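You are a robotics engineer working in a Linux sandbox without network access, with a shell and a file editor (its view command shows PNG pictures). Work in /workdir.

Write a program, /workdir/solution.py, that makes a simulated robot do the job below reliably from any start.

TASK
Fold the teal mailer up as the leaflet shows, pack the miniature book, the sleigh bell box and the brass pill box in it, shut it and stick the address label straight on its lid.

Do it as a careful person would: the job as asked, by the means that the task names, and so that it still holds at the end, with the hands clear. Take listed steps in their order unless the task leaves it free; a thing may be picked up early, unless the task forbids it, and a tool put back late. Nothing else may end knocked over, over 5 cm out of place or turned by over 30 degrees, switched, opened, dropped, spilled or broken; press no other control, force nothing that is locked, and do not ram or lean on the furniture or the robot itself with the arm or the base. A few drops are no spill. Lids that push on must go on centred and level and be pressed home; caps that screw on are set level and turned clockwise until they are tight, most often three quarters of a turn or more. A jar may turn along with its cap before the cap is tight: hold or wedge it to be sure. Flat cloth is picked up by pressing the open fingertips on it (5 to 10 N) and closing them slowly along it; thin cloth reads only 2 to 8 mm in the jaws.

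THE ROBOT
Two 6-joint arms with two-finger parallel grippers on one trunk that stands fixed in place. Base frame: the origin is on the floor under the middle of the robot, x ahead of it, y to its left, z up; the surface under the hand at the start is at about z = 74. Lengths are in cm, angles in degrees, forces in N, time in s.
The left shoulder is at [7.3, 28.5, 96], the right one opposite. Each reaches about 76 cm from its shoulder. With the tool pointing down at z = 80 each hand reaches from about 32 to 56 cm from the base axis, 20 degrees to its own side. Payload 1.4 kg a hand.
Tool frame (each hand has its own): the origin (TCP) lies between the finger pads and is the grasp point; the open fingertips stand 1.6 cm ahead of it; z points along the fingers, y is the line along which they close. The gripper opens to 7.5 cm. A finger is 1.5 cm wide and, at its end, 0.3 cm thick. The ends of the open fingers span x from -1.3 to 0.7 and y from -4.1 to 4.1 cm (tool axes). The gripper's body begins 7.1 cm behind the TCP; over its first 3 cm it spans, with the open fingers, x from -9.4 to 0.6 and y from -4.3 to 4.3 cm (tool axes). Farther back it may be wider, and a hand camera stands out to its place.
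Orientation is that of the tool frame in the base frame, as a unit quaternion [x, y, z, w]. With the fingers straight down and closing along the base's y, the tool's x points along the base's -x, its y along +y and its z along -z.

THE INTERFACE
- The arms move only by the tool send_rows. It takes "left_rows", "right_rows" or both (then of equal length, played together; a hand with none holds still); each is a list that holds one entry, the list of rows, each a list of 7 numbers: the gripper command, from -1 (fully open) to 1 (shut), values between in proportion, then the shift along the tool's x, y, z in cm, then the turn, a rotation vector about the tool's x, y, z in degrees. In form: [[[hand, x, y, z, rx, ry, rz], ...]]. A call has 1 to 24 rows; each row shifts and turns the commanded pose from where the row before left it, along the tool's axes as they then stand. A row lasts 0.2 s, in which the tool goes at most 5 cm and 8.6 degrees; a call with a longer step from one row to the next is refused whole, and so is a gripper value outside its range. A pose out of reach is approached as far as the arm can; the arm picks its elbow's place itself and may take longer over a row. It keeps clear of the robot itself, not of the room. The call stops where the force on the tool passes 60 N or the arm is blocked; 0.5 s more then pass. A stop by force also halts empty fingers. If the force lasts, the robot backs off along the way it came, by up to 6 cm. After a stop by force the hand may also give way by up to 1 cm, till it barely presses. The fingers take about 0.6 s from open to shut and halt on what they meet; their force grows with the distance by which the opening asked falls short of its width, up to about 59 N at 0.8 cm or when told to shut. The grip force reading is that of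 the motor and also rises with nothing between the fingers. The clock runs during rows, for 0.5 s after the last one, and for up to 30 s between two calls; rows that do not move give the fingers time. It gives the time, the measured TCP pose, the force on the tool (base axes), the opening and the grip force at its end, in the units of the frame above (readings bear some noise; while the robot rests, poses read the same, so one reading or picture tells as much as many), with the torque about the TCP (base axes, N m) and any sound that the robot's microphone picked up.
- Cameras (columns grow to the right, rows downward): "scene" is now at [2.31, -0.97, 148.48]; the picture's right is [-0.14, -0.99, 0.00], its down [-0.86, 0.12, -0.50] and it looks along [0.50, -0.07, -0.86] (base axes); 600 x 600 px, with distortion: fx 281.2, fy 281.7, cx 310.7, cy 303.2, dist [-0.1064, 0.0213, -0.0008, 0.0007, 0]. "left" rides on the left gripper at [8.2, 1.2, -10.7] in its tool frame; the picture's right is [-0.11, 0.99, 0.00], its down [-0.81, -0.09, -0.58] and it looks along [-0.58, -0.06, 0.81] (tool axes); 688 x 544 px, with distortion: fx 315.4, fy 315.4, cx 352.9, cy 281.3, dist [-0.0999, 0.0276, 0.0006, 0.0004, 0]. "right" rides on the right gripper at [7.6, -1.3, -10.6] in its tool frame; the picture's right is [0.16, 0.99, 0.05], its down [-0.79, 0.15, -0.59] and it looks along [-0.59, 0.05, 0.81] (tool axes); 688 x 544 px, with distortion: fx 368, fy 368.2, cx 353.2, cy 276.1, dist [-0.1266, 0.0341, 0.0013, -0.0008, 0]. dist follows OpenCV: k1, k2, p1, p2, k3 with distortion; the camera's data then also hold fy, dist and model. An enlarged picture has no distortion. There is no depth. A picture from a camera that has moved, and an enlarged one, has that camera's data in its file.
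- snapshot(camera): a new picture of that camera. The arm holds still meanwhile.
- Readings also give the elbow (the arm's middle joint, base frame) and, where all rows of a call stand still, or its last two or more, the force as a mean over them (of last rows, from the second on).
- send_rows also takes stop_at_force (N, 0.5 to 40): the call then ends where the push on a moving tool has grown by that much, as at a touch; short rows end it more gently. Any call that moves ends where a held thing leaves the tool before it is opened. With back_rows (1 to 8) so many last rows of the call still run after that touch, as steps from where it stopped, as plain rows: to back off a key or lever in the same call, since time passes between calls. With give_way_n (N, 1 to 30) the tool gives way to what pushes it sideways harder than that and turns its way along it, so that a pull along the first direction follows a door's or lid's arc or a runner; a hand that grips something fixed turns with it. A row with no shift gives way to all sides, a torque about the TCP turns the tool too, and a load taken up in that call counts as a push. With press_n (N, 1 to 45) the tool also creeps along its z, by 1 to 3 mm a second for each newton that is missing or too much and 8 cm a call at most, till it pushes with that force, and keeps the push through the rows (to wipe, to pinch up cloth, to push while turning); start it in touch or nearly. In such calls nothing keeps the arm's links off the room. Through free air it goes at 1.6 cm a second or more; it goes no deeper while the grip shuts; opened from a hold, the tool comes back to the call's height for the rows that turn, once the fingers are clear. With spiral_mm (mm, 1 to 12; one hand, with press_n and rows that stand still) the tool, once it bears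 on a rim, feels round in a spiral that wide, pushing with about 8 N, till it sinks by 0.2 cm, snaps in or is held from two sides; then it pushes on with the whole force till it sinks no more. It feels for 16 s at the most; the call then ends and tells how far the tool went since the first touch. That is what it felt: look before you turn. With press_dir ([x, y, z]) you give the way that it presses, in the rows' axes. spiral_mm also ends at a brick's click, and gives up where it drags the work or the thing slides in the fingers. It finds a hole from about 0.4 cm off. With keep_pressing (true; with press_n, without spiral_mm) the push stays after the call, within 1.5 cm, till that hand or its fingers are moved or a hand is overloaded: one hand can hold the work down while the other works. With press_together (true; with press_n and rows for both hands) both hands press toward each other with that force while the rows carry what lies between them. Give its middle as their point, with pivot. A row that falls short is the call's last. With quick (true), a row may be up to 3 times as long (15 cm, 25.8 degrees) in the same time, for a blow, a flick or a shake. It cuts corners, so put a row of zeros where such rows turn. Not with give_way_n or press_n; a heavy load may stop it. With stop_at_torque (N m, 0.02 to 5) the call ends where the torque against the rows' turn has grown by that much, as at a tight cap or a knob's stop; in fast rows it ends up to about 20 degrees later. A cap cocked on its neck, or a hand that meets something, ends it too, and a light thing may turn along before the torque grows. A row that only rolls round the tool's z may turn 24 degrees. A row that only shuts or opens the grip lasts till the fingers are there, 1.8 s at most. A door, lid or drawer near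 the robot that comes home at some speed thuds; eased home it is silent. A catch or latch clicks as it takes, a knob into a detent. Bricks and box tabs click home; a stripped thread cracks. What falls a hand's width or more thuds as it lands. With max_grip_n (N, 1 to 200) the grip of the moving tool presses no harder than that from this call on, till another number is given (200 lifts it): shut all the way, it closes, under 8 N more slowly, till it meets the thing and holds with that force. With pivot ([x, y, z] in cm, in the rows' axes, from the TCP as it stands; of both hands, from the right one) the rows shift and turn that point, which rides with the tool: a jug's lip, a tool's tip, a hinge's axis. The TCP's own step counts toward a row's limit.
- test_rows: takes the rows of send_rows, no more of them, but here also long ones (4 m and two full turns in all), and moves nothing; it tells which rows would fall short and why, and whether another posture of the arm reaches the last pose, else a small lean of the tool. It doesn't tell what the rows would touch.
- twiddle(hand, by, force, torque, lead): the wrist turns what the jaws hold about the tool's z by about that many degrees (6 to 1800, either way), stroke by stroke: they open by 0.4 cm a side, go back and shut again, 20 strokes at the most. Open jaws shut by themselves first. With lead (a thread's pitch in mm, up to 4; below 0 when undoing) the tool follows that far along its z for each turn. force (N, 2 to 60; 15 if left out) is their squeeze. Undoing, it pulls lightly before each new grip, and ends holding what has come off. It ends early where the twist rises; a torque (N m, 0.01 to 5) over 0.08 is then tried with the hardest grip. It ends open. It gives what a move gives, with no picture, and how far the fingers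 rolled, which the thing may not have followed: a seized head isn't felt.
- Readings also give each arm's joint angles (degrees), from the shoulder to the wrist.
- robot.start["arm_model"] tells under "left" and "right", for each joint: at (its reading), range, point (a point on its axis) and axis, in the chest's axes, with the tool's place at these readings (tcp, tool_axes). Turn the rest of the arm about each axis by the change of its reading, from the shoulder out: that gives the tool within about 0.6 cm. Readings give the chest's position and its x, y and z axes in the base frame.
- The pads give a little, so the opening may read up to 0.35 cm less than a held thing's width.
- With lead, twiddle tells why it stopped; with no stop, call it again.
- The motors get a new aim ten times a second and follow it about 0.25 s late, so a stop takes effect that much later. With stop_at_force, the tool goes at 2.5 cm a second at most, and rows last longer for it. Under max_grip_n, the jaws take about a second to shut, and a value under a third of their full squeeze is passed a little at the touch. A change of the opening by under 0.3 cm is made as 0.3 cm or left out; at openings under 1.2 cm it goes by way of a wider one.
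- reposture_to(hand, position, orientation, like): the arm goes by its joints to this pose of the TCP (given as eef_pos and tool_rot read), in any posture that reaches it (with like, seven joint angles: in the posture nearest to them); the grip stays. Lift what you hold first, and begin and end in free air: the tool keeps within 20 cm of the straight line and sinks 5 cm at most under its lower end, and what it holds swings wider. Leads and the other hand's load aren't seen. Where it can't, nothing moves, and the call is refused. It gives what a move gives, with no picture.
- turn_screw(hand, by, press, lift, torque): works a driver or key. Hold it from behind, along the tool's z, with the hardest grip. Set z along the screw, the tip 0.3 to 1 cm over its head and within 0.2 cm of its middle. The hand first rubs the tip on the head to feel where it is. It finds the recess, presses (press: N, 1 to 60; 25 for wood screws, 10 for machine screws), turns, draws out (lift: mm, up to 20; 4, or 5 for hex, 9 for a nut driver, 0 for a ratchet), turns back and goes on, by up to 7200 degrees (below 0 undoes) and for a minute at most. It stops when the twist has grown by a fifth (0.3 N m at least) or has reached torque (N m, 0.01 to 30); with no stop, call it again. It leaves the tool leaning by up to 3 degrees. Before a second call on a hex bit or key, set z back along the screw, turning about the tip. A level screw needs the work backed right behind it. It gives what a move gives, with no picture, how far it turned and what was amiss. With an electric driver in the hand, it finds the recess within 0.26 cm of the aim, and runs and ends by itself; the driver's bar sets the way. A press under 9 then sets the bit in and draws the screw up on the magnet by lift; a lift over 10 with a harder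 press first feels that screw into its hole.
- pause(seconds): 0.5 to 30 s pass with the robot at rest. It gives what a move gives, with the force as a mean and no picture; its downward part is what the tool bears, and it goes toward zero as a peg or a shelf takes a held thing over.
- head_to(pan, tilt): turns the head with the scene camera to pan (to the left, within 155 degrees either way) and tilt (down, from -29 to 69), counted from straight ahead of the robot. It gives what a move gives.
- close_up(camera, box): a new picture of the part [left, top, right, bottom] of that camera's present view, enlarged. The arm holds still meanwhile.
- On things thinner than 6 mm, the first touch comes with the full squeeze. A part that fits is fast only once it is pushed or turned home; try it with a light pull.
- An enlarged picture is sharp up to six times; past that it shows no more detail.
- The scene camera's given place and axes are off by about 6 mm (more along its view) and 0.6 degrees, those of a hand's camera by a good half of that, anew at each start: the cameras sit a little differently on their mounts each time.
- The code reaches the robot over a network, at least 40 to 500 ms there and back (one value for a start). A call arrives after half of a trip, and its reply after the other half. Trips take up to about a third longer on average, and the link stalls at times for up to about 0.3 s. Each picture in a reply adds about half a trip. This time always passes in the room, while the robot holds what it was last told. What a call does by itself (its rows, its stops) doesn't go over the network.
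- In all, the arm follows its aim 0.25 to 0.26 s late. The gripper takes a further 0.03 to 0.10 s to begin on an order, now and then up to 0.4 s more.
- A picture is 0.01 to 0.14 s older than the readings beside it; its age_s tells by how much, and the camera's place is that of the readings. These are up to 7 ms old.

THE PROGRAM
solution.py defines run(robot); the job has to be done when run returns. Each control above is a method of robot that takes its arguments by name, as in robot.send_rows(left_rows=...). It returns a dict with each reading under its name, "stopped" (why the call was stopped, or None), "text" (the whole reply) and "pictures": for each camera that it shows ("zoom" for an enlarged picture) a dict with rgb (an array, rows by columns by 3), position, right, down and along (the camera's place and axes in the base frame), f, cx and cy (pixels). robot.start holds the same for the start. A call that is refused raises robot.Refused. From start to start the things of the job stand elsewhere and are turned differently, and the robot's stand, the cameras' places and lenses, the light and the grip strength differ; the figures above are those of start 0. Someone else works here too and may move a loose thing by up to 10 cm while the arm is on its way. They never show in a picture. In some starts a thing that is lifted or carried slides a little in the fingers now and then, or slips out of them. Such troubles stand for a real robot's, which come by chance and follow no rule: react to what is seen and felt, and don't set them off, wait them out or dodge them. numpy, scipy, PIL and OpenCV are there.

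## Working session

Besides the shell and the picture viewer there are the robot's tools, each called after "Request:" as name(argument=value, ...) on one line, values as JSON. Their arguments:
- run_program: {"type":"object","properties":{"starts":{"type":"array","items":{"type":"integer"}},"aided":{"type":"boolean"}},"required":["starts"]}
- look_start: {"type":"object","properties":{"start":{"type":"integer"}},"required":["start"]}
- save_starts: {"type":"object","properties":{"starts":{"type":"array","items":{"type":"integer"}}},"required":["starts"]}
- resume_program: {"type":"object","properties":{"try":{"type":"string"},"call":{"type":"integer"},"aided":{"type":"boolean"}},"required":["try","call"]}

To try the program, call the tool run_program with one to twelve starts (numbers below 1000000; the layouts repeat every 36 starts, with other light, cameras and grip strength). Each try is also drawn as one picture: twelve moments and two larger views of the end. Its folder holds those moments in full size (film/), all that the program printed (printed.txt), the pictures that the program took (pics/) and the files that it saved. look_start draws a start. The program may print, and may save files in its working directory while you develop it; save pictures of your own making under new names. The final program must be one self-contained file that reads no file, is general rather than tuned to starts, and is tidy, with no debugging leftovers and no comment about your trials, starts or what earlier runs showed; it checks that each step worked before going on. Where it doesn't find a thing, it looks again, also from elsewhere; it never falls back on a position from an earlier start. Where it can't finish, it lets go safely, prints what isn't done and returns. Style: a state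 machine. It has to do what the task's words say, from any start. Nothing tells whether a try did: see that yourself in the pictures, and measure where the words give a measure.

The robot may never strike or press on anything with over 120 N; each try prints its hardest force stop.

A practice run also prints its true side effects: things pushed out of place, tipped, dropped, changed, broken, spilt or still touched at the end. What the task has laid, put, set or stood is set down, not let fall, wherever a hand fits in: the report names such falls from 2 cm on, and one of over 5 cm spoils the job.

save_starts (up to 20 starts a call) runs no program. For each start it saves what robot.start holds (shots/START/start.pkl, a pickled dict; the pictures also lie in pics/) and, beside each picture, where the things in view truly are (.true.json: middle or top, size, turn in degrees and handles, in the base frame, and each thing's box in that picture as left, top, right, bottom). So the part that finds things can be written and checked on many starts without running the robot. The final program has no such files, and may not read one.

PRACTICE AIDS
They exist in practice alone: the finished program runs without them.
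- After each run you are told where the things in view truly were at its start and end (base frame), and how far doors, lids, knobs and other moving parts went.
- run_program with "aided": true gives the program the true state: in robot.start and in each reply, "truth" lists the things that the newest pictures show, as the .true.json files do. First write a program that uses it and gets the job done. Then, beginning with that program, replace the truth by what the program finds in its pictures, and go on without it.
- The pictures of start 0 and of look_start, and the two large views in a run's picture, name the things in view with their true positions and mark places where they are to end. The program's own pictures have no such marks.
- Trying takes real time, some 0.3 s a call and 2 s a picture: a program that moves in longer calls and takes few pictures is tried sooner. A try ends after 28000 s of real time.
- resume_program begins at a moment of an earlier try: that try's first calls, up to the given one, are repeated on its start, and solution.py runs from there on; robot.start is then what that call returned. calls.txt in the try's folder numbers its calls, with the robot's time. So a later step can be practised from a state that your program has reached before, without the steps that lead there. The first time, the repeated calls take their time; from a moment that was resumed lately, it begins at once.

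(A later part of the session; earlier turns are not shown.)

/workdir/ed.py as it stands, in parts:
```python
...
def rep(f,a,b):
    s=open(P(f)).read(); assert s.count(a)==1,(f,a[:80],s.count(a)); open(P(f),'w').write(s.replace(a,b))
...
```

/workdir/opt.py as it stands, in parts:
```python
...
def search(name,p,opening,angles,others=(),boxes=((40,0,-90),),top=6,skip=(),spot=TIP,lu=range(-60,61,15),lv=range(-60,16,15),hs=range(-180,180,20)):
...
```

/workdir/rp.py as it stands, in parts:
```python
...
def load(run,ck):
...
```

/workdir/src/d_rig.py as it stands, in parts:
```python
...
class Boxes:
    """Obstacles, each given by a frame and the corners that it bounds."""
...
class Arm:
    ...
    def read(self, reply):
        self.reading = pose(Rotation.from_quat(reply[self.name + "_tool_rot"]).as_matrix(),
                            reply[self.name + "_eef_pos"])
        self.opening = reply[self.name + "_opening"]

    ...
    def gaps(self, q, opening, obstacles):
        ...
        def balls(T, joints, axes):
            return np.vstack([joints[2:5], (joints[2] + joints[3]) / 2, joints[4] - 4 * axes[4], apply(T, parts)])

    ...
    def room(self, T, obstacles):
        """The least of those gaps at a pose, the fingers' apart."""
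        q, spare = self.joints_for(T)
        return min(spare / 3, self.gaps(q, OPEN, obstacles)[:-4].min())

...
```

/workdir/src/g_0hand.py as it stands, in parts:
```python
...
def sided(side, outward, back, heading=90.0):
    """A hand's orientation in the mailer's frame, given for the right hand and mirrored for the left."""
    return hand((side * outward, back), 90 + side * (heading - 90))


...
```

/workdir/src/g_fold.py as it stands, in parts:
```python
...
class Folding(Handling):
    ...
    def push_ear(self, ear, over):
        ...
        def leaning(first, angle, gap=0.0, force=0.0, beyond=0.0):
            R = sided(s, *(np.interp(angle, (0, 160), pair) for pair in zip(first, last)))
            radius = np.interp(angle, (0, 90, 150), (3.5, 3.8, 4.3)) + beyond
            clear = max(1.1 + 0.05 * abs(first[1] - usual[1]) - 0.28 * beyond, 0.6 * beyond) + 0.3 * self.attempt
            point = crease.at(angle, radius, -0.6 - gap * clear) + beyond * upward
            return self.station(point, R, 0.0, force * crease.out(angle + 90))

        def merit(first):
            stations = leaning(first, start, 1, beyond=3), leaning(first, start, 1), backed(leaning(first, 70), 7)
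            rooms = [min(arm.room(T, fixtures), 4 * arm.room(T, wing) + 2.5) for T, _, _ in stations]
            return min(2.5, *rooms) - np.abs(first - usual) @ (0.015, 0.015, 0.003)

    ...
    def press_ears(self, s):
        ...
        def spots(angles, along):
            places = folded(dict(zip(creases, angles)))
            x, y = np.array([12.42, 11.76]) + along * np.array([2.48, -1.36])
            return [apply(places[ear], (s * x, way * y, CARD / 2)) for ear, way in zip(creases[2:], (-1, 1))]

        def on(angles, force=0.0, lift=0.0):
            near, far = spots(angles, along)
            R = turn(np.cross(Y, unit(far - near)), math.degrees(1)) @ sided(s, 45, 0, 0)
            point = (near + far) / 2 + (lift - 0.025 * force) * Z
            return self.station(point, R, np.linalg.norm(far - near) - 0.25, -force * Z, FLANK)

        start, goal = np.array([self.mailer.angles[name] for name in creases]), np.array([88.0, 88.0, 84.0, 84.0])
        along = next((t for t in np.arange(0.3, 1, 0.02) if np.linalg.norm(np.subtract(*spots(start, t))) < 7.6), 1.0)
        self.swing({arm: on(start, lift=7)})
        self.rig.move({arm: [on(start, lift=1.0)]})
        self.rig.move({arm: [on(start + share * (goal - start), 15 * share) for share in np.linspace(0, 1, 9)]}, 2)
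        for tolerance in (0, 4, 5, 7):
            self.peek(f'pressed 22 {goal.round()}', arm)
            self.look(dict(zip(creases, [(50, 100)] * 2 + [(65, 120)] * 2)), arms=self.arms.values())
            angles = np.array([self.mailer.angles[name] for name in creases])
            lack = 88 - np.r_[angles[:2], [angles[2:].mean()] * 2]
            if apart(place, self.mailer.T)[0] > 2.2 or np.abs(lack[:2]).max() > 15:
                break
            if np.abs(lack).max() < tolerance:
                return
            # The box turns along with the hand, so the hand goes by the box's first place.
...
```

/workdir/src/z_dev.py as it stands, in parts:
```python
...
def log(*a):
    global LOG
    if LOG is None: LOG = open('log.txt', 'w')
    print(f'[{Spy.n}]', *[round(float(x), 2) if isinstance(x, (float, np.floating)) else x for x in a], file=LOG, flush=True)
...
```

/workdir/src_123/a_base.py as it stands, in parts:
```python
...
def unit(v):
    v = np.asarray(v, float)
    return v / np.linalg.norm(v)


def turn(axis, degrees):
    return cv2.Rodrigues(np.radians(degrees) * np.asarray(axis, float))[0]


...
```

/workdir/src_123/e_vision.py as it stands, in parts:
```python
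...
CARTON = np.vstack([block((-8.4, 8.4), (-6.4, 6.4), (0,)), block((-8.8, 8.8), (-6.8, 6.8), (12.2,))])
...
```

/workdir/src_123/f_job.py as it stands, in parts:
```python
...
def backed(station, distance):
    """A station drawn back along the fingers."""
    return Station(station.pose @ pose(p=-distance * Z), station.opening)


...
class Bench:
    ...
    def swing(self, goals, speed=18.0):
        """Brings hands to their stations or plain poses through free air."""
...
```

```bash
cd /workdir && grep -n "CARTON" src/*.py && sed -n '/^def find_carton/,/^def /p' src/e_vision.py && grep -n -B2 -A6 "^CARTON" src/*.py; cat lx; ./lx 126_start133 320 440 200
```

```text
src/e_vision.py:328:CARTON = np.vstack([block((-8.4, 8.4), (-6.4, 6.4), (0,)), block((-8.8, 8.8), (-6.8, 6.8), (12.2,))])
src/e_vision.py:385:    rough, _ = match_sketch(picture, brown, [(1.0, CARTON)], near, 24, 0.6, range(0, 180, 15))
src/e_vision.py:386:    return match_sketch(picture, brown, [(1.0, CARTON)], rough, 4, 0.3, range(0, 180, 5))
src/f_job.py:157:            self.fixtures["carton"] = T, CARTON
def find_carton(picture, near):
    """The pose of the open brown carton, and how well it matches."""
    brown = coloured(picture, BROWN)
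    rough, _ = match_sketch(picture, brown, [(1.0, CARTON)], near, 24, 0.6, range(0, 180, 15))
    return match_sketch(picture, brown, [(1.0, CARTON)], rough, 4, 0.3, range(0, 180, 5))
src/e_vision.py-326-FEEDER = block((-6, 6), (-2.2, 9.6), (-FEEDER_HIGH, 0))
src/e_vision.py-327-TRAY = block((-6.8, 6.8), (-11.6, 11.6), (0, 1.2))
src/e_vision.py:328:CARTON = np.vstack([block((-8.4, 8.4), (-6.4, 6.4), (0,)), block((-8.8, 8.8), (-6.8, 6.8), (12.2,))])
src/e_vision.py-329-
src/e_vision.py-330-
src/e_vision.py-331-def match_label(picture, frame, half, step, yaws):
src/e_vision.py-332-    """The pose of a light label on a dark feeder near a frame, and how well it matches."""
src/e_vision.py-333-    brightness = np.log(picture.rgb.mean(2) + 40)
src/e_vision.py-334-    return match_sketch(picture, brightness, [(-0.75, FEEDER), (0.25, LABEL)], frame, half, step, yaws)
#!/bin/bash
# lx run_start [from [to [width]]] : compact log by call numbers
cd /workdir; awk -v a=${2:-0} -v b=${3:-9999} '{n=substr($1,2)+0} n>=a && n<=b' runs/$1/log.txt | grep -v ' miss \[' | grep -vE 'LOOK \[[^]]*\] [-0-9.]+  [0-9]|anchor' | sed -E 's/\| true.*@/@/; s/ +/ /g; s/\[ /[/g' | cut -c1-${4:-150}
[322] LOOK [40.3 -1.6] -88.8 front=75 back=69 FEl=97 BEl=93 549/580 back:2/11 @40.0,-1.6,-89
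[323] STATE make room for the right side 
[324] goal [40.5 6.48] -84.0
[328] shut 1.67 0.26
[329] shut 0.26 0.26
[334] STATE bend the right side up 
[335] LOOK [40.7 6.2] -85.0 Or=37 556/594 @40.4,6.3,-85
[335] side (36, 5.1, 0.9000000000000001) 49.23
[336] STATE roll the right side over 
[337] LOOK [40.7 6.2] -85.0 FEl=97 BEl=93 FEr=97 BEr=94 553/593 @40.4,6.3,-85
[338] LOOK [40.7 6.2] -85.0 front=74 back=68 553/592 back:2/16 @40.4,6.3,-85
[342] pressed 22 [88. 88. 84. 84.] front=82 back=76 @40.4,6.3,-85 | [-8.3 -0.2 5.8] [1.9 0.3 -15.2] 3.77
[345] tipshift [-0.09 -0.15 0.16] [-0.16 0.09 0.12]
[345] LOOK [40.7 6.2] -84.9 front=81 back=77 FEl=92 BEl=91 630/704 back:26/54 @40.4,6.3,-85
[346] TEXT ['the left forearm leant on something, up to 8 N']
[347] pressed 22 [94. 97. 82. 82.] back=84 @40.4,6.3,-85 | [-8.6 -0.2 5.2] [2.9 1.1 -22.5] 2.43
[350] tipshift [-0.06 -0.18 0.33] [-0.16 0.08 0.11]
[350] LOOK [40.8 6.3] -85.0 front=86 back=85 FEl=88 BEl=89 556/634 back:22/50 @40.4,6.3,-85
[351] TEXT ['the left forearm leant on something, up to 8 N']
[352] TEXT ['the left forearm leant on something, up to 8 N']
[353] TEXT ['the left forearm leant on something, up to 8 N']
[354] TEXT ['the left forearm leant on something, up to 9 N']
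[355] rolling Or=79 Ir=16 BEr=108 Wr=3 @40.4,6.3,-85 | [9.1 -0.1 5.8] [-2.5 -0.3 -3.6] 3.67
[355] TROUBLE ['first_side:1758', 'roll_side:1706', '_peek2:2360'] forced abort
[356] TEXT ['the left forearm leant on something, up to 8 N']
[357] TEXT ['the left forearm leant on something, up to 6 N']
[358] TEXT ['the left forearm leant on something, up to 6 N']
[360] STATE fold the left ears in 
[361] LOOK [40.8 6.3] -85.2 FEl=84 BEl=84 367/562 @40.4,6.3,-85
[362] goal [40.76 -2.32] -90.0
[366] shut 1.48 0.26
[367] shut 0.26 0.26
[375] sight right 418 340 [0.02 -0.03 0.03] [0. -0.01 0. ]
[377] pin before 8 | [2.5 -1. 0.4] [-0.9 1.5 -4. ] 4.95
[378] pin before 26.0 | [2.6 -1.1 0.2] [-1. 1.8 -12.3] 4.95
[379] pinned | [3.1 -1.8 -0.6] [-0.1 0.6 -26.8] 4.95
[383] ear [35. 5. 120.] 2.4 front=81 back=71 BEl=157 Or=49 @40.6,-2.1,-89 | [-6. 4.7 1.7] [2.6 1.8 -1.2] 0.0
[389] LOOK [40.9 -2. ] -89.4 front=80 back=72 FEl=85 BEl=95 477/597 back:1/17 @40.6,-2.0,-89
[390] STATE make room for the right side 
[391] goal [40.5 7.02] -84.0
[395] shut 1.26 0.26
[396] shut 0.26 0.26
[401] STATE bend the right side up 
[402] LOOK [40.8 6.8] -85.0 Or=48 505/569 @40.4,6.8,-85
[402] side (54, 57.0, 57.0) 38.81
[403] STATE roll the right side over 1
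[404] LOOK [40.8 6.8] -85.0 FEl=84 BEl=94 FEr=97 BEr=95 469/572 @40.4,6.8,-85
[405] LOOK [40.8 6.8] -85.0 front=78 back=71 480/566 back:4/15 @40.4,6.8,-85
[409] pressed 22 [88. 88. 84. 84.] front=85 back=78 @40.4,6.8,-85 | [-8.1 -0.1 5.8] [-0.2 -0.3 -14.7] 4.39
[412] tipshift [-0.09 -0.15 0.15] [-0.07 -0.1 -0.09]
[412] LOOK [40.8 6.8] -85.0 front=84 back=78 FEl=89 BEl=93 511/664 back:12/30 @40.4,6.8,-85
[413] TEXT ['the left forearm leant on something, up to 5 N']
[414] pressed 22 [91. 96. 82. 82.] back=85 @40.4,6.8,-85 | [-8.5 -0.3 5.4] [1.3 0.5 -21.9] 3.38
[417] tipshift [-0.07 -0.19 0.32] [-0.04 -0.07 -0.06]
[417] LOOK [40.8 6.8] -84.8 front=87 back=86 FEl=86 BEl=91 492/636 back:11/27 @40.5,6.8,-85
[418] TEXT ['the left forearm leant on something, up to 5 N']
[419] TEXT ['the left forearm leant on something, up to 4 N']
[421] rolling Tr=45 Ir=4 @40.5,6.8,-85 | [6.4 -0.7 6.9] [-2.2 0. -0.5] 7.48
[422] LOOK [40.9 6.8] -84.9 Or=91 307/342 Or:0/1 @40.5,6.8,-85
[423] TEXT ['the left forearm leant on something, up to 6 N']
[424] 135 Or=58 Tr=28 Ir=77 @40.5,6.8,-85 | [9.8 -0.5 4.5] [-4.7 1. -5.9] 6.24
[425] TEXT ['the left forearm leant on something, up to 5 N']
[426] low Or=49 Tr=44 Ir=76 @40.5,6.8,-85 | [11. -0.3 3.2] [-5.2 4.6 -15.4] 5.92
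[427] TEXT ['the left forearm leant on something, up to 9 N']
[428] squeezed Or=39 Tr=62 Ir=44 FEr=80 BEr=81 @40.5,6.8,-85 | [12.3 -0.4 2.6] [-5.2 3.1 -11.1] 4.71
[429] TEXT ['the left forearm leant on something, up to 10 N']
[430] squeezed Or=41 Tr=63 Ir=40 FEr=78 BEr=81 @40.5,6.8,-85 | [12.2 -0.4 2.7] [-5. 2.9 -11.5] 4.45
[431] TEXT ['the left forearm leant on something, up to 15 N']
[432] squeezed Or=50 Tr=53 Ir=30 FEr=76 BEr=81 @40.5,6.8,-85 | [12.1 -0.3 3.3] [-5.8 4.5 -15.1] 3.47
[432] TROUBLE ['first_side:1758', 'roll_side:1722'] a side wall does not roll over
[433] TEXT ['the left forearm leant on something, up to 15 N']
[434] TEXT ['the left forearm leant on something, up to 15 N']
[436] TEXT ['the left forearm leant on something, up to 4 N']
[438] STATE fold the left ears in 
[439] LOOK [41. 6.8] -85.1 FEl=85 BEl=92 245/499 @40.7,6.8,-85
```

```bash
cd /workdir && cat rp.py; cat src/z_dev.py; cat src/y_try.py; ls runs/126_start133 | head -20; ls runs/126_start133/film
```

```text
"""rp.py run ck action : replay from a checkpoint with a perfect robot; prints nearest arm joints to the carton"""
import sys,types,numpy as np,traceback
S=types.ModuleType('S'); sys.modules['S']=S; exec(compile(open('/workdir/solution.py').read(),'solution.py','exec'),S.__dict__)
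from S import *
def load(run,ck):
    class R:
        Refused=ValueError
    st,j=restore(f'runs/{run}/ck{int(ck):03d}.pkl',R()); S.JOB=j; S.log=lambda *a:print('  log',*a)
    def follow(tracks,bearing=None,**k):
        for arm,tr in tracks.items():
            best=None
            for T,o,p in tr:
                T=arm.within_reach(T); q=arm.joints_for(T)[0]; Tm,P,A=arm.kinematics.chain(q+arm.errors[:6])
                P=apply(arm.at(q)@inv(Tm),P)
                g=Boxes([j.fixtures['carton']]).gaps(np.vstack([P[2:5],P[4]-5*A[4]]))
                if best is None or g.min()<best[0].min(): best=g,P[2:5].round(1).tolist(),q.round(), np.linalg.norm(arm.at(q)[:3,3]-Tm[:3,3])
                arm.aim,arm.grip,arm.push=T,o,np.array(p,float); arm.reading=arm.kinematics.chain(q)[0]; arm.opening=max(o,.26)
            if best[0].min()<9: print([f.name for f in traceback.extract_stack() if f.filename=='solution.py'][-2:],arm.name,len(tr),*best)
    j.rig.follow=follow; j.rig.wait=lambda *a:None; j.rig.anchor=lambda a:None
    for f in ('look','feel','sight'): setattr(j,f,lambda *a,**k:None)
    j.peek=lambda t,*a:print('  peek',t)
    return j
if __name__=='__main__':
    j=load(*sys.argv[1:3]); eval('j.'+sys.argv[3])


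import pickle, traceback, time, glob
np.set_printoptions(precision=2, suppress=True, linewidth=220)
LOG = None
def log(*a):
    global LOG
    if LOG is None: LOG = open('log.txt', 'w')
    print(f'[{Spy.n}]', *[round(float(x), 2) if isinstance(x, (float, np.floating)) else x for x in a], file=LOG, flush=True)
SHORT = {'front wall': 'front', 'back wall': 'back', 'lid': 'lid', 'tuck flap': 'tuck'}
for _w, _s in (('left', -1), ('right', 1)):
    SHORT.update({f'{_w} outer wall': ('outer', _s), f'{_w} wall top': ('top', _s), f'{_w} inner wall': ('inner', _s), f'{_w} front ear': ('front ear', _s), f'{_w} back ear': ('back ear', _s), f'{_w} lid wing': ('wing', _s)})
def nm(n): return n if isinstance(n, str) else {'outer': 'O', 'top': 'T', 'inner': 'I', 'front ear': 'FE', 'back ear': 'BE', 'wing': 'W'}[n[0]] + 'l r'[n[1] + 1]
def fmt(a, least=.9): return ' '.join(f'{nm(n)}={a[n]:.0f}' for n in NAMES if n in a and abs(a[n]) > least)
def truth_text():
    a, m = parse(Spy.truth)
    return fmt({k: v for k, v in a.items() if abs(v - 90) > (7 if 'ear' in k[0] else 6 if k[0] in ('top', 'inner') else 4) or k in ('lid', 'tuck') or k[0] == 'wing'}, 2.5) + (f" @{m['centre'][0]},{m['centre'][1]},{m['yaw']:.0f}" + f" tilt{m['tilt']}" * (m['tilt'] > 0) if m else '')
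def parse(truth):
    a, m = {}, None
    for t in truth or []:
        if t['name'][12:] in SHORT and t['name'].startswith('teal'): a[SHORT[t['name'][12:]]] = t['now']
        if t['name'] == 'teal mailer': m = t
    return a, m
class Spy:
    n = 0; truth = None; still = False
    def __init__(s, robot): s.r = robot; s.start = robot.start; s.Refused = robot.Refused
    def __getattr__(s, name):
        def f(**k):
            r = getattr(s.r, name)(**k); Spy.n += 1
            if r['pictures']:
                Spy.truth = (Spy.truth if Spy.still else []) + (r.get('truth') or [])
            Spy.still = bool(r['pictures'])
            extra = [l for l in r['text'].splitlines() if not l.startswith(('left_', 'right_', 'clock', 'chest', 'head pan', 'stops so far', 'left joints allow', 'right joints allow'))]
            if extra and not r['pictures']: log('TEXT', extra)
            return r
        return f
_pic = Rig.picture
def _picture(self, arm=None, box=None):
    p = _pic(self, arm, box); tag = f'p{Spy.n:03d}_{arm.name[0] if arm else "s"}'
    cv2.imwrite(tag + '.jpg', p.rgb[..., ::-1], [cv2.IMWRITE_JPEG_QUALITY, 97, cv2.IMWRITE_JPEG_SAMPLING_FACTOR, cv2.IMWRITE_JPEG_SAMPLING_FACTOR_444])
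    m = JOB.mailer
    pickle.dump(dict(T=p.T, focal=p.focal, centre=p.centre, dist=p.dist, hidden=cv2.imencode('.png', p.hidden)[1], truth=Spy.truth, M=m and (m.T, dict(m.angles)), hands={a.side: (a.pose(), a.opening) for a in self.arms.values()}), open(tag + '.pk', 'wb'))
    return p
Rig.picture = _picture
def plain(o):
    if type(o).__module__ == Arm.__module__ and not isinstance(o, type): return {'__c': type(o).__name__, **{k: plain(v) for k, v in vars(o).items() if k not in ('robot', 'teal', 'arm', 'arms', 'troubles')}}
    return o
def unplain(d):
    if isinstance(d, dict) and '__c' in d:
        o = object.__new__(globals()[d['__c']]); vars(o).update({k: unplain(v) for k, v in d.items() if k != '__c'}); return o
    return d
def restore(path, robot):
    state, d = pickle.load(open(path, 'rb')); job = unplain(d)
    job.arms = job.rig.arms = {-1: job.rig.left, 1: job.rig.right}; job.rig.robot = robot; vars(job).setdefault('seated', set()); job.troubles = Trouble, getattr(robot, 'Refused', Trouble), ValueError
    return state, job
def run(robot):
    global JOB
    robot = Spy(robot)
    if robot.start.get('clock', 1) > 0:
        clock = lambda r: float(open(f'/workdir/runs/{r[0]}/calls.txt').readlines()[int(r[1]) - 1].split()[1])
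        r = min([(x + '::').split(':') for x in RESUME.split()], key=lambda r: abs(clock(r) - robot.start['clock']))
        state, job = restore(f'/workdir/runs/{r[0]}/ck{int(r[1]):03d}.pkl', robot); Spy.n = int(r[1]); state, stop = r[2].replace('_', ' ') or FROM or state, r[3].replace('_', ' ') or STOP
    else:
        state, stop, job = None, STOP, Job(robot)
    JOB = job
    if robot.start.get('clock', 1) > 0: globals()['ATTEMPTS'] = 1
    full = lambda n: n and next(k for k in job.states() if n in k)
    try:
        job.run(full(state), full(stop) or None)
        log('END cpu', time.process_time())
    except Exception:
        log('\n'.join(l for l in traceback.format_exc().splitlines() if l.strip(' ~^'))[-700:])


def _peek(self, tag, *arms):
    self.overview()
    if PEEK: [self.rig.picture(arm) for arm in arms]
    self.feel(f'{tag} {truth_text()}', *arms[:1])
def _feel(self, tag, *arms):
    log(tag, *[x for a in arms for x in ('|', apply(inv(self.mailer.T) @ a.pose(), TIP).round(1), (self.mailer.T[:3, :3].T @ a.pushing()).round(1), a.opening)])
def _checkpoint(self, name):
    self.rig.wait(); pickle.dump((name, plain(self)), open(f'ck{Spy.n:03d}.pkl', 'wb'))
def true_of(name): return [(*t['centre'], t['yaw'], t['tilt']) for t in Spy.truth or [] if name in t['name']][-1:]
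Job.peek, Job.feel, Job.checkpoint, PEEK = _peek, _feel, _checkpoint, False
_done = set()
def _peek2(self, tag, *arms):
    _peek(self, tag, *arms)
    k = int(abs(self.rig.robot.start['left_eef_pos'][0]) * 100 + .5) % 3 - 1
    if ABORT and tag == 'rolling' and arms[0].side == k and not _done:
        _done.add(1); raise Trouble('forced abort')
Job.peek, ABORT = _peek2, True
calls.txt
ck007.pkl
ck009.pkl
ck042.pkl
ck075.pkl
ck106.pkl
ck135.pkl
ck161.pkl
ck184.pkl
ck186.pkl
ck222.pkl
ck258.pkl
ck287.pkl
ck323.pkl
ck334.pkl
ck336.pkl
ck360.pkl
ck390.pkl
ck401.pkl
ck403.pkl
00_0s.png
01_42s.png
02_121s.png
03_192s.png
04_391s.png
05_613s.png
06_846s.png
07_1029s.png
08_1345s.png
09_1434s.png
10_1785s.png
11_1898s.png
```

```bash
cd /workdir && python3 rp.py 126_start133 336 "press_ears(-1)" 2>&1 | head -8; python3 - <<'E'
import pickle,glob
d=pickle.load(open(sorted(glob.glob('runs/126_start133/p00*_s.pk'))[0],'rb'))
for t in d['truth']:
    if not t['name'].startswith('teal'): print(t)
E
ls runs/126_start133/p34*; grep -n "carton" runs/126_start133/log.txt
```

```text
['press_ears', 'move'] left 3 [41.34 16.25 10.32  7.39] [[21.8, 29.6, 119.4], [36.8, 29.6, 99.1], [38.1, 29.6, 91.8]] [  -0.   31.  126.   14.   45. -100.] 1.3788275555623617
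['press_ears', 'move'] left 11 [38.83 13.72  8.68  4.75] [[24.1, 30.1, 117.9], [38.1, 30.4, 96.9], [38.6, 30.4, 89.6]] [  1.  37. 123.  16.  45. -95.] 1.3948283867280213
  peek pressed 22 [88. 88. 84. 84.]
Traceback (most recent call last):
  File "/workdir/rp.py", line 24, in <module>
    j=load(*sys.argv[1:3]); eval('j.'+sys.argv[3])
                            ~~~~^^^^^^^^^^^^^^^^^^
  File "<string>", line 1, in <module>
{'name': 'miniature book', 'centre': [40.6, -25.5, 74.6], 'size': [4.7, 6.4, 1.6], 'yaw': 84.0, 'tilt': 0, 'foot_top_z': [73.8, 75.4]}
{'name': 'sleigh bell box', 'centre': [42.9, -41.4, 74.7], 'size': [7.4, 4.7, 1.9], 'yaw': -164.0, 'tilt': 0, 'foot_top_z': [73.8, 75.7]}
{'name': 'brass pill box', 'centre': [39.9, -33.8, 74.6], 'size': [4.2, 4.2, 1.6], 'yaw': 57.0, 'tilt': 0, 'foot_top_z': [73.8, 75.5]}
{'name': 'address label', 'centre': [25.4, 41.8, 80.7], 'size': [10.0, 9.2, 0.0], 'yaw': -66.0, 'tilt': 0, 'foot_top_z': [80.6, 80.8]}
{'name': 'label feeder', 'centre': [28.8, 43.3, 76.9], 'size': [12.0, 11.8, 7.5], 'yaw': -66.0, 'tilt': 0, 'foot_top_z': [73.2, 80.7]}
{'name': 'mailing carton right flap', 'centre': [45.6, 35.1, 82.5], 'handles': [[45.3, 35.1, 85.0]], 'moves': 'turns', 'axis': [0.16, -0.99, 0.0], 'pivot': [45.8, 35.2, 79.4], 'now': 5.0, 'shut_open': [-90.0, 60.0]}
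{'name': 'mailing carton front flap', 'centre': [52.9, 42.9, 82.9], 'handles': [[52.8, 43.2, 85.4]], 'moves': 'turns', 'axis': [-0.99, -0.16, 0.0], 'pivot': [52.9, 42.6, 79.9], 'now': 6.0, 'shut_open': [-90.0, 60.0]}
{'name': 'order tray', 'centre': [41.4, -33.1, 73.8], 'size': [13.0, 23.2, 1.3], 'yaw': -166.0, 'tilt': 0, 'foot_top_z': [73.2, 74.5]}
{'name': 'mailing carton back flap', 'centre': [55.0, 30.1, 82.9], 'handles': [[55.0, 30.0, 85.4]], 'moves': 'turns', 'axis': [0.99, 0.16, 0.0], 'pivot': [54.9, 30.4, 79.9], 'now': 4.0, 'shut_open': [-90.0, 60.0]}
{'name': 'mailing carton', 'centre': [53.9, 36.5, 76.3], 'size': [16.8, 12.8, 6.2], 'yaw': -171.0, 'tilt': 0, 'foot_top_z': [73.2, 79.4]}
{'name': 'mailing carton left flap', 'centre': [62.4, 37.9, 82.5], 'handles': [[62.7, 37.9, 85.0]], 'moves': 'turns', 'axis': [-0.16, 0.99, 0.0], 'pivot': [62.0, 37.8, 79.4], 'now': 7.0, 'shut_open': [-90.0, 60.0]}
runs/126_start133/p342_s.jpg
runs/126_start133/p342_s.pk
runs/126_start133/p343_s.jpg
runs/126_start133/p343_s.pk
runs/126_start133/p344_l.jpg
runs/126_start133/p344_l.pk
runs/126_start133/p345_r.jpg
runs/126_start133/p345_r.pk
runs/126_start133/p347_s.jpg
runs/126_start133/p347_s.pk
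runs/126_start133/p348_s.jpg
runs/126_start133/p348_s.pk
runs/126_start133/p349_l.jpg
runs/126_start133/p349_l.pk
8:[8] {'tray': (array([ 41.2, -33. ]), 15), 'carton': (array([54.6, 36.4]), -170)} 0.73 [(41.4, -33.1, 73.8, -166.0, 0)]
```

View /workdir/runs/126_start133/film/06_846s.png

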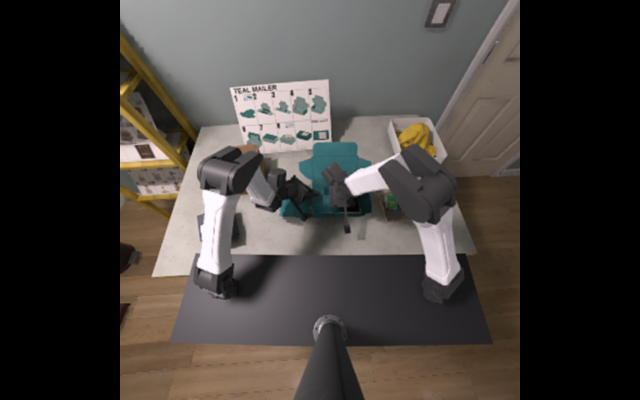

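```bash
cd /workdir && python3 - <<'E'
import pickle,glob,re,numpy as np
for r in sorted(glob.glob('runs/12[36]_start*')+glob.glob('runs/11[0-9]_start*')):
    try: t=open(r+'/log.txt').read()
    except: continue
    m=re.search(r"'carton': \(array\(\[ *([-\d.]+) *, *([-\d.]+) *\]\), (-?\d+)\)\} ([\d.]+)",t)
    if not m: continue
    for p in sorted(glob.glob(r+'/p00*_s.pk')):
        d=pickle.load(open(p,'rb'))
        c=[x for x in d['truth'] or [] if x['name']=='mailing carton']
        if c:
            c=c[0]; print(r[5:],int(r.split('start')[1])%36,c['centre'],c['size'],c['yaw'],'err',round(float(m[1])-c['centre'][0],1),round(float(m[2])-c['centre'][1],1),(int(m[3])-c['yaw']+90)%180-90,m[4]); break
E
sed -n '/^def match_sketch/,/^def /p' src/e_vision.py; grep -n "BROWN" src/*.py;  sed -n '/^def coloured/,/^def /p' src/e_vision.py
```

```text
111_start7 7 [54.7, 37.3, 76.1] [16.8, 12.8, 6.2] 169.0 err 1.1 0.8 1.0 0.71
111_start9 9 [56.2, 48.8, 77.1] [16.8, 12.8, 6.2] 157.0 err -0.1 0.0 -2.0 0.67
115_start13 13 [55.2, 47.6, 76.3] [16.8, 12.8, 6.2] 20.0 err 0.7 0.0 5.0 0.66
115_start25 25 [53.9, 36.5, 76.3] [16.8, 12.8, 6.2] -171.0 err 1.8 -0.7 1.0 0.67
115_start31 31 [54.8, 51.6, 76.4] [16.8, 12.8, 6.2] 19.0 err 0.5 -0.5 6.0 0.71
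116_start14 14 [61.3, 47.7, 77.9] [16.8, 12.8, 6.2] 80.0 err 0.2 0.0 -5.0 0.72
116_start23 23 [56.2, 53.6, 77.3] [16.8, 12.8, 6.2] 84.0 err 1.4 0.1 -4.0 0.59
116_start61 25 [53.9, 36.5, 76.3] [16.8, 12.8, 6.2] -171.0 err 1.0 -0.3 1.0 0.73
117_start14 14 [61.3, 47.7, 77.9] [16.8, 12.8, 6.2] 80.0 err 0.2 0.0 -5.0 0.72
118_start2 2 [54.2, 35.9, 76.2] [16.8, 12.8, 6.2] 13.0 err 0.5 -1.0 2.0 0.67
118_start31 31 [54.8, 51.6, 76.4] [16.8, 12.8, 6.2] 19.0 err 0.5 -0.5 6.0 0.7
119_start13 13 [55.2, 47.6, 76.3] [16.8, 12.8, 6.2] 20.0 err 0.4 -0.1 5.0 0.65
119_start2 2 [54.2, 35.9, 76.2] [16.8, 12.8, 6.2] 13.0 err 0.5 -1.0 2.0 0.67
119_start25 25 [53.9, 36.5, 76.3] [16.8, 12.8, 6.2] -171.0 err 1.8 -0.7 1.0 0.67
119_start7 7 [54.7, 37.3, 76.1] [16.8, 12.8, 6.2] 169.0 err 1.1 0.8 1.0 0.72
119_start9 9 [56.2, 48.8, 77.1] [16.8, 12.8, 6.2] 157.0 err -0.1 0.0 -2.0 0.67
123_start133 25 [53.9, 36.5, 76.3] [16.8, 12.8, 6.2] -171.0 err 0.7 -0.1 1.0 0.73
123_start158 14 [61.3, 47.7, 77.9] [16.8, 12.8, 6.2] 80.0 err 0.3 0.4 0.0 0.7
123_start179 35 [54.9, 41.3, 77.4] [16.8, 12.8, 6.2] 78.0 err 0.2 -0.2 -3.0 0.65
126_start133 25 [53.9, 36.5, 76.3] [16.8, 12.8, 6.2] -171.0 err 0.7 -0.1 1.0 0.73
126_start38 2 [54.2, 35.9, 76.2] [16.8, 12.8, 6.2] 13.0 err 0.8 -0.9 2.0 0.64
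126_start67 31 [54.8, 51.6, 76.4] [16.8, 12.8, 6.2] 19.0 err 1.4 -0.3 6.0 0.63
def match_sketch(picture, image, solids, frame, half, step, yaws):
    """The pose near a frame at which shaded convex solids best match an image of a picture, and how well."""
    def detail(view):
        return cv2.GaussianBlur(view, (0, 0), 0.8) - cv2.GaussianBlur(view, (0, 0), 8)

    best = frame, 0.0
    for yaw in yaws:
        turned = frame @ pose(turn(Z, yaw))
        outlines = [apply(inv(turned), picture.on_level(apply(turned, corners), frame[2, 3]))[:, 1::-1] / step
                    for _, corners in solids]
        rim = round(np.abs(np.vstack(outlines)).max() + 3 / step)
        sketch = np.zeros((2 * rim + 1,) * 2, np.float32)
        for (shade, _), outline in zip(solids, outlines):
            cv2.fillConvexPoly(sketch, cv2.convexHull(np.int32(np.round(outline) + rim)), shade)
        grid, view, seen = plan_view(picture, np.float32(image), turned, half + rim * step, step)
        view, sketch = detail(view) * seen, detail(sketch)
        energy = cv2.boxFilter(view * view, -1, sketch.shape, normalize=False)[rim:-rim, rim:-rim]
        score = cv2.matchTemplate(view, sketch, cv2.TM_CCORR) / np.sqrt((energy + 5) * (sketch * sketch).sum())
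        _, peak, _, (column, row) = cv2.minMaxLoc(score)
        if peak > best[1]:
            best = pose(turned[:3, :3], grid[row + rim, column + rim]), peak
    return best


def search_mailer(mailer, picture, half, yaws):
src/e_vision.py:338:BROWN = Colour(33, 16, 0.3)
src/e_vision.py:384:    brown = coloured(picture, BROWN)
def coloured(picture, colour):
    """The pixels that have a colour, once the cast of the picture's grey parts is taken out."""
    image = cv2.GaussianBlur(picture.rgb.astype(np.float32), (0, 0), 0.7) + 1
    grey = image[(image.min(2) > 0.65 * image.max(2)) & (image.min(2) > 45)]
    image *= np.median(grey.mean(1, keepdims=True) / grey, axis=0) if len(grey) else 1
    hue, saturation, value = cv2.cvtColor(image, cv2.COLOR_RGB2HSV).transpose(2, 0, 1)
    return np.uint8((np.abs((hue - colour.hue + 180) % 360 - 180) < colour.hue_range)
                    & (saturation > colour.saturation) & (saturation * value > 12))


def find_thing(picture, thing, frame, half, step):
```

```bash
cd /workdir && ./lx 126_start67 255 290 200; ls runs/126_start67/ck2*; python3 rp.py 126_start67 259 "fold_ears(-1)" 2>&1 | tail -20; cat ea.py; cat moved.py
```

```text
[255] shut 0.42 0.26
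[256] shut 0.26 0.26
[265] sight right 362 341 [-0.09 -0.11 -0.05] [-0.02 -0.02 -0.01]
[267] pin before 8 | [2.6 -0.9 0.4] [-0.7 0.7 -2.1] 5.04
[268] pin before 26.0 | [2.7 -1. 0.2] [-1. 1.1 -10.4] 5.04
[269] pinned | [3.2 -1.4 -0.8] [-0.3 0.5 -25.9] 5.04
[273] ear [40. 3. 98.] 2.0 front=76 back=70 FEl=166 @39.7,13.5,-96 | [-6.1 -4.6 1.9] [2.5 -0.3 -1.5] 0.0
[275] way left 0.6 [-7. 0. 8.] [-7. 0. 8.]
[279] ear [35. -35. 120.] 1.8 front=75 back=69 FEl=97 BEl=155 @39.7,13.5,-96 | [-6.1 4.7 1.9] [2.4 2.6 -1. ] 0.0
[285] LOOK [40.6 13.2] -96.1 front=75 back=70 FEl=98 BEl=91 561/612 back:2/14 @39.7,13.5,-96
[286] STATE make room for the right side 
[287] goal [40.5 15. ] -90.0
runs/126_start67/ck208.pkl
runs/126_start67/ck246.pkl
runs/126_start67/ck248.pkl
runs/126_start67/ck286.pkl
runs/126_start67/ck299.pkl
Traceback (most recent call last):
  File "/workdir/rp.py", line 24, in <module>
    j=load(*sys.argv[1:3]); eval('j.'+sys.argv[3])
  File "/workdir/rp.py", line 8, in load
    st,j=restore(f'runs/{run}/ck{int(ck):03d}.pkl',R()); S.JOB=j; S.log=lambda *a:print('  log',*a)
         ~~~~~~~^^^^^^^^^^^^^^^^^^^^^^^^^^^^^^^^^^^^^^^
  File "solution.py", line 2414, in restore
    state, d = pickle.load(open(path, 'rb')); job = unplain(d)
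                           ~~~~^^^^^^^^^^^^
FileNotFoundError: [Errno 2] No such file or directory: 'runs/126_start67/ck259.pkl'
"""ears only: clearance for the left ears, flap flat or raised"""
from all import *
import dry
for n in eval(sys.argv[1]):
    res=[]
    for Or in (0,38):
        j,r=world(n)
        if Or and cr<.5: break
        j.mailer.angles.update({m:v for m in NAMES for k,v in dict(W,Wr=5,FEr=95,BEr=92,Or=Or).items() if k in (nm(m),nm(m)[:-1])})
        j.mailer.T=pose(turn(Z,-90),(np.clip(j.mailer.T[0,3],40.5,43),np.clip(j.mailer.T[1,3],-3,5),74))
        j.mailer.T=j.work_place(40.5,(-7,7),ROOM_FOR_EARS); j.slide_box=lambda *a:1; cr=j.clearance(ROOM_FOR_EARS)(j.mailer.T)
        sw=[]; j.peek=lambda t,*a:sw.append(t[4:]); worst.clear()
        try: j.fold_ears(-1)
        except Trouble as t: sw.append(str(t))
        res.append(f"cr{cr:.1f} ({j.mailer.T[0,3]:.0f},{j.mailer.T[1,3]:.0f},{rotvec(j.mailer.T)[2]:.0f}) {' '.join(sw)} "+' '.join(f'{k}={v[0]:.1f}({v[1]})' for k,v in worst.items() if k=='fix' or k=="card" and v[0]<-.2 or k=='hh' and v[0]<2))
    print(n,' | '.join(res).replace('. ',' ').replace('  ',' '),flush=True)
"""moved.py run_start ... : when bystanders moved"""
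import sys,glob,pickle,re
for r in sys.argv[1:]:
    print(r); last={}
    states=[(int(m[1]),m[2]) for m in re.finditer(r'\[(\d+)\] STATE (.*)',open(f'runs/{r}/log.txt').read())]
    for f in sorted(glob.glob(f'runs/{r}/p*.pk')):
        n=int(re.search(r'/p(\d+)_',f)[1])
        for t in pickle.load(open(f,'rb'))['truth'] or []:
            k=t['name']
            if k.startswith(('teal','mini','sleigh','brass','address')): continue
            v=(t['now'],) if 'now' in t else (*t['centre'][:2],t.get('yaw',0))
            if k in last and max(abs(a-b)/s for a,b,s in zip(v,last[k][0],(3,) if len(v)==1 else (.5,.5,3)))>1:
                print('  ',k,last[k][0],'->',v,f'calls {last[k][1]}..{n}',[s for m,s in states if m<n][-1]); last[k]=(v,n)
            last[k]=(last.get(k,(v,))[0],n)
```

```bash
cd /workdir && python3 rp.py 126_start67 248 "fold_ears(-1)" 2>&1 | tail -20; python3 - <<'E'
import pickle,glob
for f in sorted(glob.glob('/workdir/runs/126_start67/p2[5-8]*.pk')):
    d=pickle.load(open(f,'rb'))
    print(f[-10:],[(t['name'][15:],t['now'],t['handles']) for t in d['truth'] or [] if t['name'].startswith('mailing carton ')][-4:])
E
```

```text
  log goal [40.5 13. ] -96.0
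  log shut 0.26 0.26
['push_ear', 'swing'] left 10 [39.69 14.71 12.38  7.4 ] [[24.6, 35.4, 115.0], [41.8, 41.3, 97.5], [39.2, 40.4, 90.7]] [ 19.  43. 105.  57.  35.  36.] 1.0136533351272756
['work', 'move'] left 6 [37.81 12.88 10.86  6.03] [[26.6, 33.8, 113.5], [43.8, 37.7, 95.4], [41.5, 37.2, 88.4]] [ 13.  48. 102.  51.  38.  29.] 1.0170319102447722
['work', 'move'] left 15 [37.2  12.66  9.51  4.93] [[27.1, 33.6, 113.0], [45.5, 37.5, 96.1], [43.4, 37.1, 89.1]] [12. 49. 97. 53. 44. 36.] 1.008329055737823
  peek ear [40.  3. 98.] 2.2
['work', 'move'] left 12 [37.55 13.31  9.54  5.02] [[26.8, 33.7, 113.3], [45.8, 38.0, 97.2], [43.7, 37.5, 90.1]] [13. 49. 96. 56. 45. 39.] 1.0040040914640276
  log way left 0.6061447096912409 [-7.  0.  8.] [-7.  0.  8.]
['push_ear', 'swing'] left 9 [39.04 16.92 11.03  8.  ] [[25.2, 35.0, 114.5], [46.1, 41.4, 101.8], [44.4, 40.9, 94.6]] [17. 45. 90. 62. 44. 44.] 0.9996087402817989
['work', 'move'] left 7 [40.   15.34  8.92  8.54] [[25.6, 32.2, 115.1], [42.2, 35.0, 96.3], [45.9, 35.6, 89.9]] [ 10.  44. 109.   0.  43.  30.] 1.0175951708418236
['work', 'move'] left 23 [37.38 15.43 11.35  7.96] [[27.6, 32.1, 113.1], [38.6, 33.7, 90.5], [42.2, 34.3, 84.0]] [  9.  50. 119. -15.  56. -42.] 1.0249304161447994
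  peek ear [ 35. -35. 120.] 1.8
['work', 'move'] left 12 [38.6  16.25 11.82  8.3 ] [[26.7, 32.2, 114.1], [37.9, 34.1, 91.5], [41.4, 34.6, 85.0]] [  9.  47. 121. -13.  55. -35.] 1.0212615699949295
/p250_s.pk [('front flap', 6.0, [[57.0, 45.2, 85.5]]), ('left flap', 7.0, [[46.4, 48.7, 85.1]]), ('back flap', 4.0, [[52.7, 57.8, 85.5]]), ('front flap', 6.0, [[57.0, 45.2, 85.5]])]
/p261_s.pk [('left flap', 7.0, [[46.4, 48.7, 85.1]]), ('back flap', 4.0, [[52.7, 57.8, 85.5]]), ('front flap', 6.0, [[57.0, 45.2, 85.5]])]
/p263_s.pk []
/p265_r.pk []
/p273_s.pk []
/p279_s.pk []
/p285_s.pk [('left flap', -0.8, [[47.7, 48.7, 85.1]]), ('back flap', 4.0, [[52.9, 57.7, 85.5]]), ('front flap', 8.0, [[57.8, 45.1, 85.5]])]
/p287_s.pk [('left flap', -0.8, [[47.7, 48.7, 85.1]]), ('back flap', 4.0, [[52.9, 57.7, 85.5]]), ('front flap', 8.0, [[57.8, 45.1, 85.5]])]
```

```bash
cd /workdir && cp -r src src_126 && cat all.py | head -60 && cat > e.py <<'E'
from ed import *
rep('d_rig','joints[4] - 4 * axes[4]','joints[4] - 5 * axes[4]')
rep('f_job','self.fixtures["carton"] = T, CARTON','self.fixtures["carton"] = T, CARTON * (1.07, 1.09, 1)')
rep('g_fold','''            stations = leaning(first, start, 1, beyond=3), leaning(first, start, 1), backed(leaning(first, 70), 7)
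''','''            stations = (leaning(first, start, 1, beyond=3), leaning(first, start, 1), leaning(first, 90),
                        backed(leaning(first, 70), 7))
''')
rep('g_fold','''        def on(angles, force=0.0, lift=0.0):
            near, far = spots(angles, along)
            R = turn(np.cross(Y, unit(far - near)), math.degrees(1)) @ sided(s, 45, 0, 0)
''','''        def leaning(lean, angles, force=0.0, lift=0.0):
            near, far = spots(angles, along)
            R = turn(np.cross(Y, unit(far - near)), math.degrees(1)) @ sided(s, lean, 0, 0)
''')
rep('g_fold','''< 7.6), 1.0)
        self.swing({arm: on(start, lift=7)})''','''< 7.6), 1.0)
        fixtures = Boxes(self.fixtures.values())
        merits = {lean: min(arm.room(leaning(lean, goal, 22).pose, fixtures), 1.5) + lean / 8 for lean in (45, 41, 37)}
        log('lean', merits)
        on = partial(leaning, max(merits, key=merits.get))
        self.swing({arm: on(start, lift=7)})''')
E
cat ed.py; python3 e.py; sed -i 's/ABORT = _peek2, True/ABORT = _peek2, False/' src/y_try.py; ./build.sh; python3 rp.py 126_start133 336 "press_ears(-1)" 2>&1 | head -4;  python3 rp.py 126_start67 248 "fold_ears(-1)" 2>&1 | tail -20
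```

```text
"""all.py layouts [first last] : kinematic run of the whole chain on the true layouts"""
from dry import *
import dry,grid
from lay import things
worst=grid.worst; _c=grid._clear
def clear3(Ts,ops,real=True):
    r=_c(Ts,ops,real)
    if real:
        for n in HANDS:
            a,t=spheres(n,Ts[n],ops[n])
            for k,b in S.JOB.fixtures.items():
                d=Boxes([b]).gaps(a[:,:3])-a[:,3]
                if d.min()<r.get('fix',(99,))[0]: r['fix']=(d.min(),n[0]+t[d.argmin()]+'/'+k)
    return r
grid._clear=clear3
def world(n):
    T=things(n); M=T['teal mailer']; dz=74-(M['centre'][2]-.15)
    P=lambda t,z=None:pose(turn(Z,t['yaw']),(*t['centre'][:2],t['centre'][2]+dz if z is None else z))
    j,r=setup(*M['centre'][:2],M['yaw']); r.quiet=True
    s=pickle.load(open(f'shots/{n}/start.pkl','rb')); p=Picture(s['pictures']['scene']); z=74-dz
    for h in HANDS: p.hide(Arm(s,h).solids())
    if 'address label' in T: j.label=P(T['address label'])
    else: j.label=pose(p=dz*Z)@match_label(p,pose(p=(42,28,z+7.5)),36,.4,range(-180,1,10))[0]
    j.fixtures['feeder']=j.label,np.vstack([FEEDER,LABEL])
    if 'order tray' in T: t=T['order tray']; j.fixtures['tray']=P(t,74),block(*[(-a/2,a/2) for a in t['size'][:2]],(0,2.4))
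    C,m=find_carton(p,pose(p=(64,34,z)))
    if m>.45: j.fixtures['carton']=pose(p=dz*Z)@C,CARTON
    K=pickle.load(open('cartons.pkl','rb'))
    if n in K: j.fixtures['carton']=K[n],CARTON
    for a in j.arms.values(): a.pushing=lambda a=a:a.push
    j.is_shut=lambda:(j.swing({j.rig.right: j.station((13.5,-2,5),sided(1,45,0,180),OPEN)}),j.withdraw(1))
    j.look=lambda ranges=(),slide=0,arms=():j.mailer.angles.update(front=88,back=88) if len(arms)==2 else None
    j.look_at_side=lambda s:None; j.find_label=lambda p:True; j.rig.picture=lambda *a,**k:None
    return j,r
def peel(j):
    arm=j.rig.left; at=partial(j.on_label,j.label); j.plan_pinch([j.mailer.T]); j.swing({arm:at(-6,3,4.)})
    j.rig.move({arm:[at(-5,-1.8,4.),at(-3.2,-1.8,4.),at(-2.4,.3,4.),at(-1.8,.35),at(-4,9)]}); j.label_on_lid=lambda:j.mailer.T@ON_LID
W,E,R1,B=grid.W,grid.E,grid.R1,grid.B
AFTER={'crease the':dict(front=22),'raise the front':dict(front=82),"lid's wing":dict(Wr=27),'back wall':dict(W,Wr=5),'right ears':dict(FEr=92,BEr=92),'left ears in':dict(E,front=82,back=81),'right side up':dict(Or=40),'left side up':dict(Ol=40),'right side over':R1,'left side over':B,'right wing':dict(Wr=95),'left wing':dict(Wl=95),'tuck':dict(tuck=51),'lower':dict(lid=35)}
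if __name__=='__main__':
  for n in eval(sys.argv[1]):
    j,r=world(n); st_=j.states(); out=[]; goals=[]; sw=[]; j.peek=lambda t,*a:sw.append(t[4:]) if 'ear' in str(t) else 0; S.log=lambda *a:goals.append(f'L{a[1]}') if a and str(a[0])=='wing lean' and a[1]<55 else 0
    for k,(name,state) in enumerate(st_.items()):
        if k<4: continue
        worst.clear(); e=''; r.least=.9 if 'side over' in name else .25
        moving=any(w in name for w in('ready','square','room','turn the'))
        if moving or len(sys.argv)<3 or any(w in name for w in sys.argv[2].split(',')):
          try:
            if name=='pack the book': grid.stow(j)
            elif name.startswith('peel'): peel(j)
            elif not name.startswith('pack'): state.action()
          except Trouble as t:
            e=f'X{[f.lineno for f in traceback.extract_tb(t.__traceback__) if f.name not in("move","follow","swing","work","both")][-1]} '+str(t)[4]+str(t)[str(t).find('['):-1].replace('.','').replace('  ',' ')+' '
            w=dict(worst); j.rest(*j.arms.values()); worst.clear(); worst.update(w)
        e+=' '.join(f'{k}={v[0]:.1f}({v[1] if k!="joint" else v[1][0]}:{v[2]})' for k,v in worst.items() if v[0]<{'joint':0,'card':-1.1 if 'side over' in name else -.2 if name not in('lower the lid','shut the lid') else -2,'table':.3,'hh':2 if name!='shut the lid' else 1,'chest':2.2,'fix':(1.6 if 'ears' in name or 'carton' in str(v[1]) else .3) if 'peel' not in name else -.8}[k])
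        if 'left ears in' in name: goals.append(f'E({j.mailer.T[0,3]:.0f},{j.mailer.T[1,3]:.0f},{rotvec(j.mailer.T)[2]:.0f}) {sw[-2:]}')
        if e and ('box to' not in name or len(sys.argv)<3): out.append(f'   {name[-16:]}: {e}')
        for key,a in AFTER.items():
            if key in name and not moving: j.mailer.angles.update({m:v for m in NAMES for k,v in a.items() if k in (nm(m),nm(m)[:-1])})
        if moving: goals.append(f'({j.mailer.T[0,3]:.0f},{j.mailer.T[1,3]:.0f},{rotvec(j.mailer.T)[2]:.0f})')
def P(f): return 'src/'+f+('' if f.endswith('.py') else '.py')
def rep(f,a,b):
    s=open(P(f)).read(); assert s.count(a)==1,(f,a[:80],s.count(a)); open(P(f),'w').write(s.replace(a,b))
def span(f,a,z,b):
    s=open(P(f)).read(); i=s.index(a); j=s.index(z,i); open(P(f),'w').write(s[:i]+b+s[j:])
  log lean {45: np.float64(5.815622720939275), 41: np.float64(5.972631612157463), 37: 6.125}
['press_ears', 'move'] left 11 [40.43 15.4   9.69  6.49] [[22.7, 29.2, 118.8], [38.1, 28.8, 98.8], [38.7, 28.8, 91.5]] [ -1.  34. 123.  19.  37. -97.] 1.4050812702094087
  peek pressed 22 [88. 88. 84. 84.]
Traceback (most recent call last):
['push_ear', 'swing'] left 10 [41.28 16.15 13.62  8.66] [[23.3, 35.4, 116.1], [39.9, 41.5, 98.1], [37.7, 40.7, 91.1]] [ 20.  40. 110.  51.  37.  36.] 1.0090335581619405
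['work', 'move'] left 6 [39.44 14.43 12.11  7.2 ] [[25.4, 33.8, 114.7], [41.8, 37.9, 96.0], [40.1, 37.4, 88.8]] [ 14.  44. 108.  44.  39.  29.] 1.0146487260399089
['work', 'move'] left 15 [38.33 13.53 10.31  5.59] [[26.3, 33.6, 113.9], [44.1, 37.7, 96.4], [42.4, 37.3, 89.2]] [ 13.  47. 101.  48.  45.  36.] 1.0071515171811405
  peek ear [40. -2. 98.] 1.6
['work', 'move'] left 12 [38.55 14.   10.24  5.63] [[26.1, 33.7, 114.1], [44.6, 38.1, 97.4], [42.8, 37.7, 90.2]] [ 13.  46. 100.  51.  46.  39.] 1.002871578551358
  log way left 0.6061447096912409 [-7.  0.  8.] [-7.  0.  8.]
['push_ear', 'swing'] left 9 [40.05 17.37 11.58  8.42] [[24.4, 35.0, 115.2], [44.9, 41.5, 101.9], [43.5, 41.0, 94.7]] [18. 43. 94. 58. 45. 44.] 0.9976975422522935
['work', 'move'] left 7 [40.   15.34  8.92  8.54] [[25.6, 32.2, 115.1], [42.2, 35.0, 96.3], [45.9, 35.6, 89.9]] [ 10.  44. 109.   0.  43.  30.] 1.0175951708418236
['work', 'move'] left 23 [37.38 15.43 11.35  7.96] [[27.6, 32.1, 113.1], [38.6, 33.7, 90.5], [42.2, 34.3, 84.0]] [  9.  50. 119. -15.  56. -42.] 1.0249304161447994
  peek ear [ 35. -35. 120.] 1.8
['work', 'move'] left 12 [38.6  16.25 11.82  8.3 ] [[26.7, 32.2, 114.1], [37.9, 34.1, 91.5], [41.4, 34.6, 85.0]] [  9.  47. 121. -13.  55. -35.] 1.0212615699949295
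```

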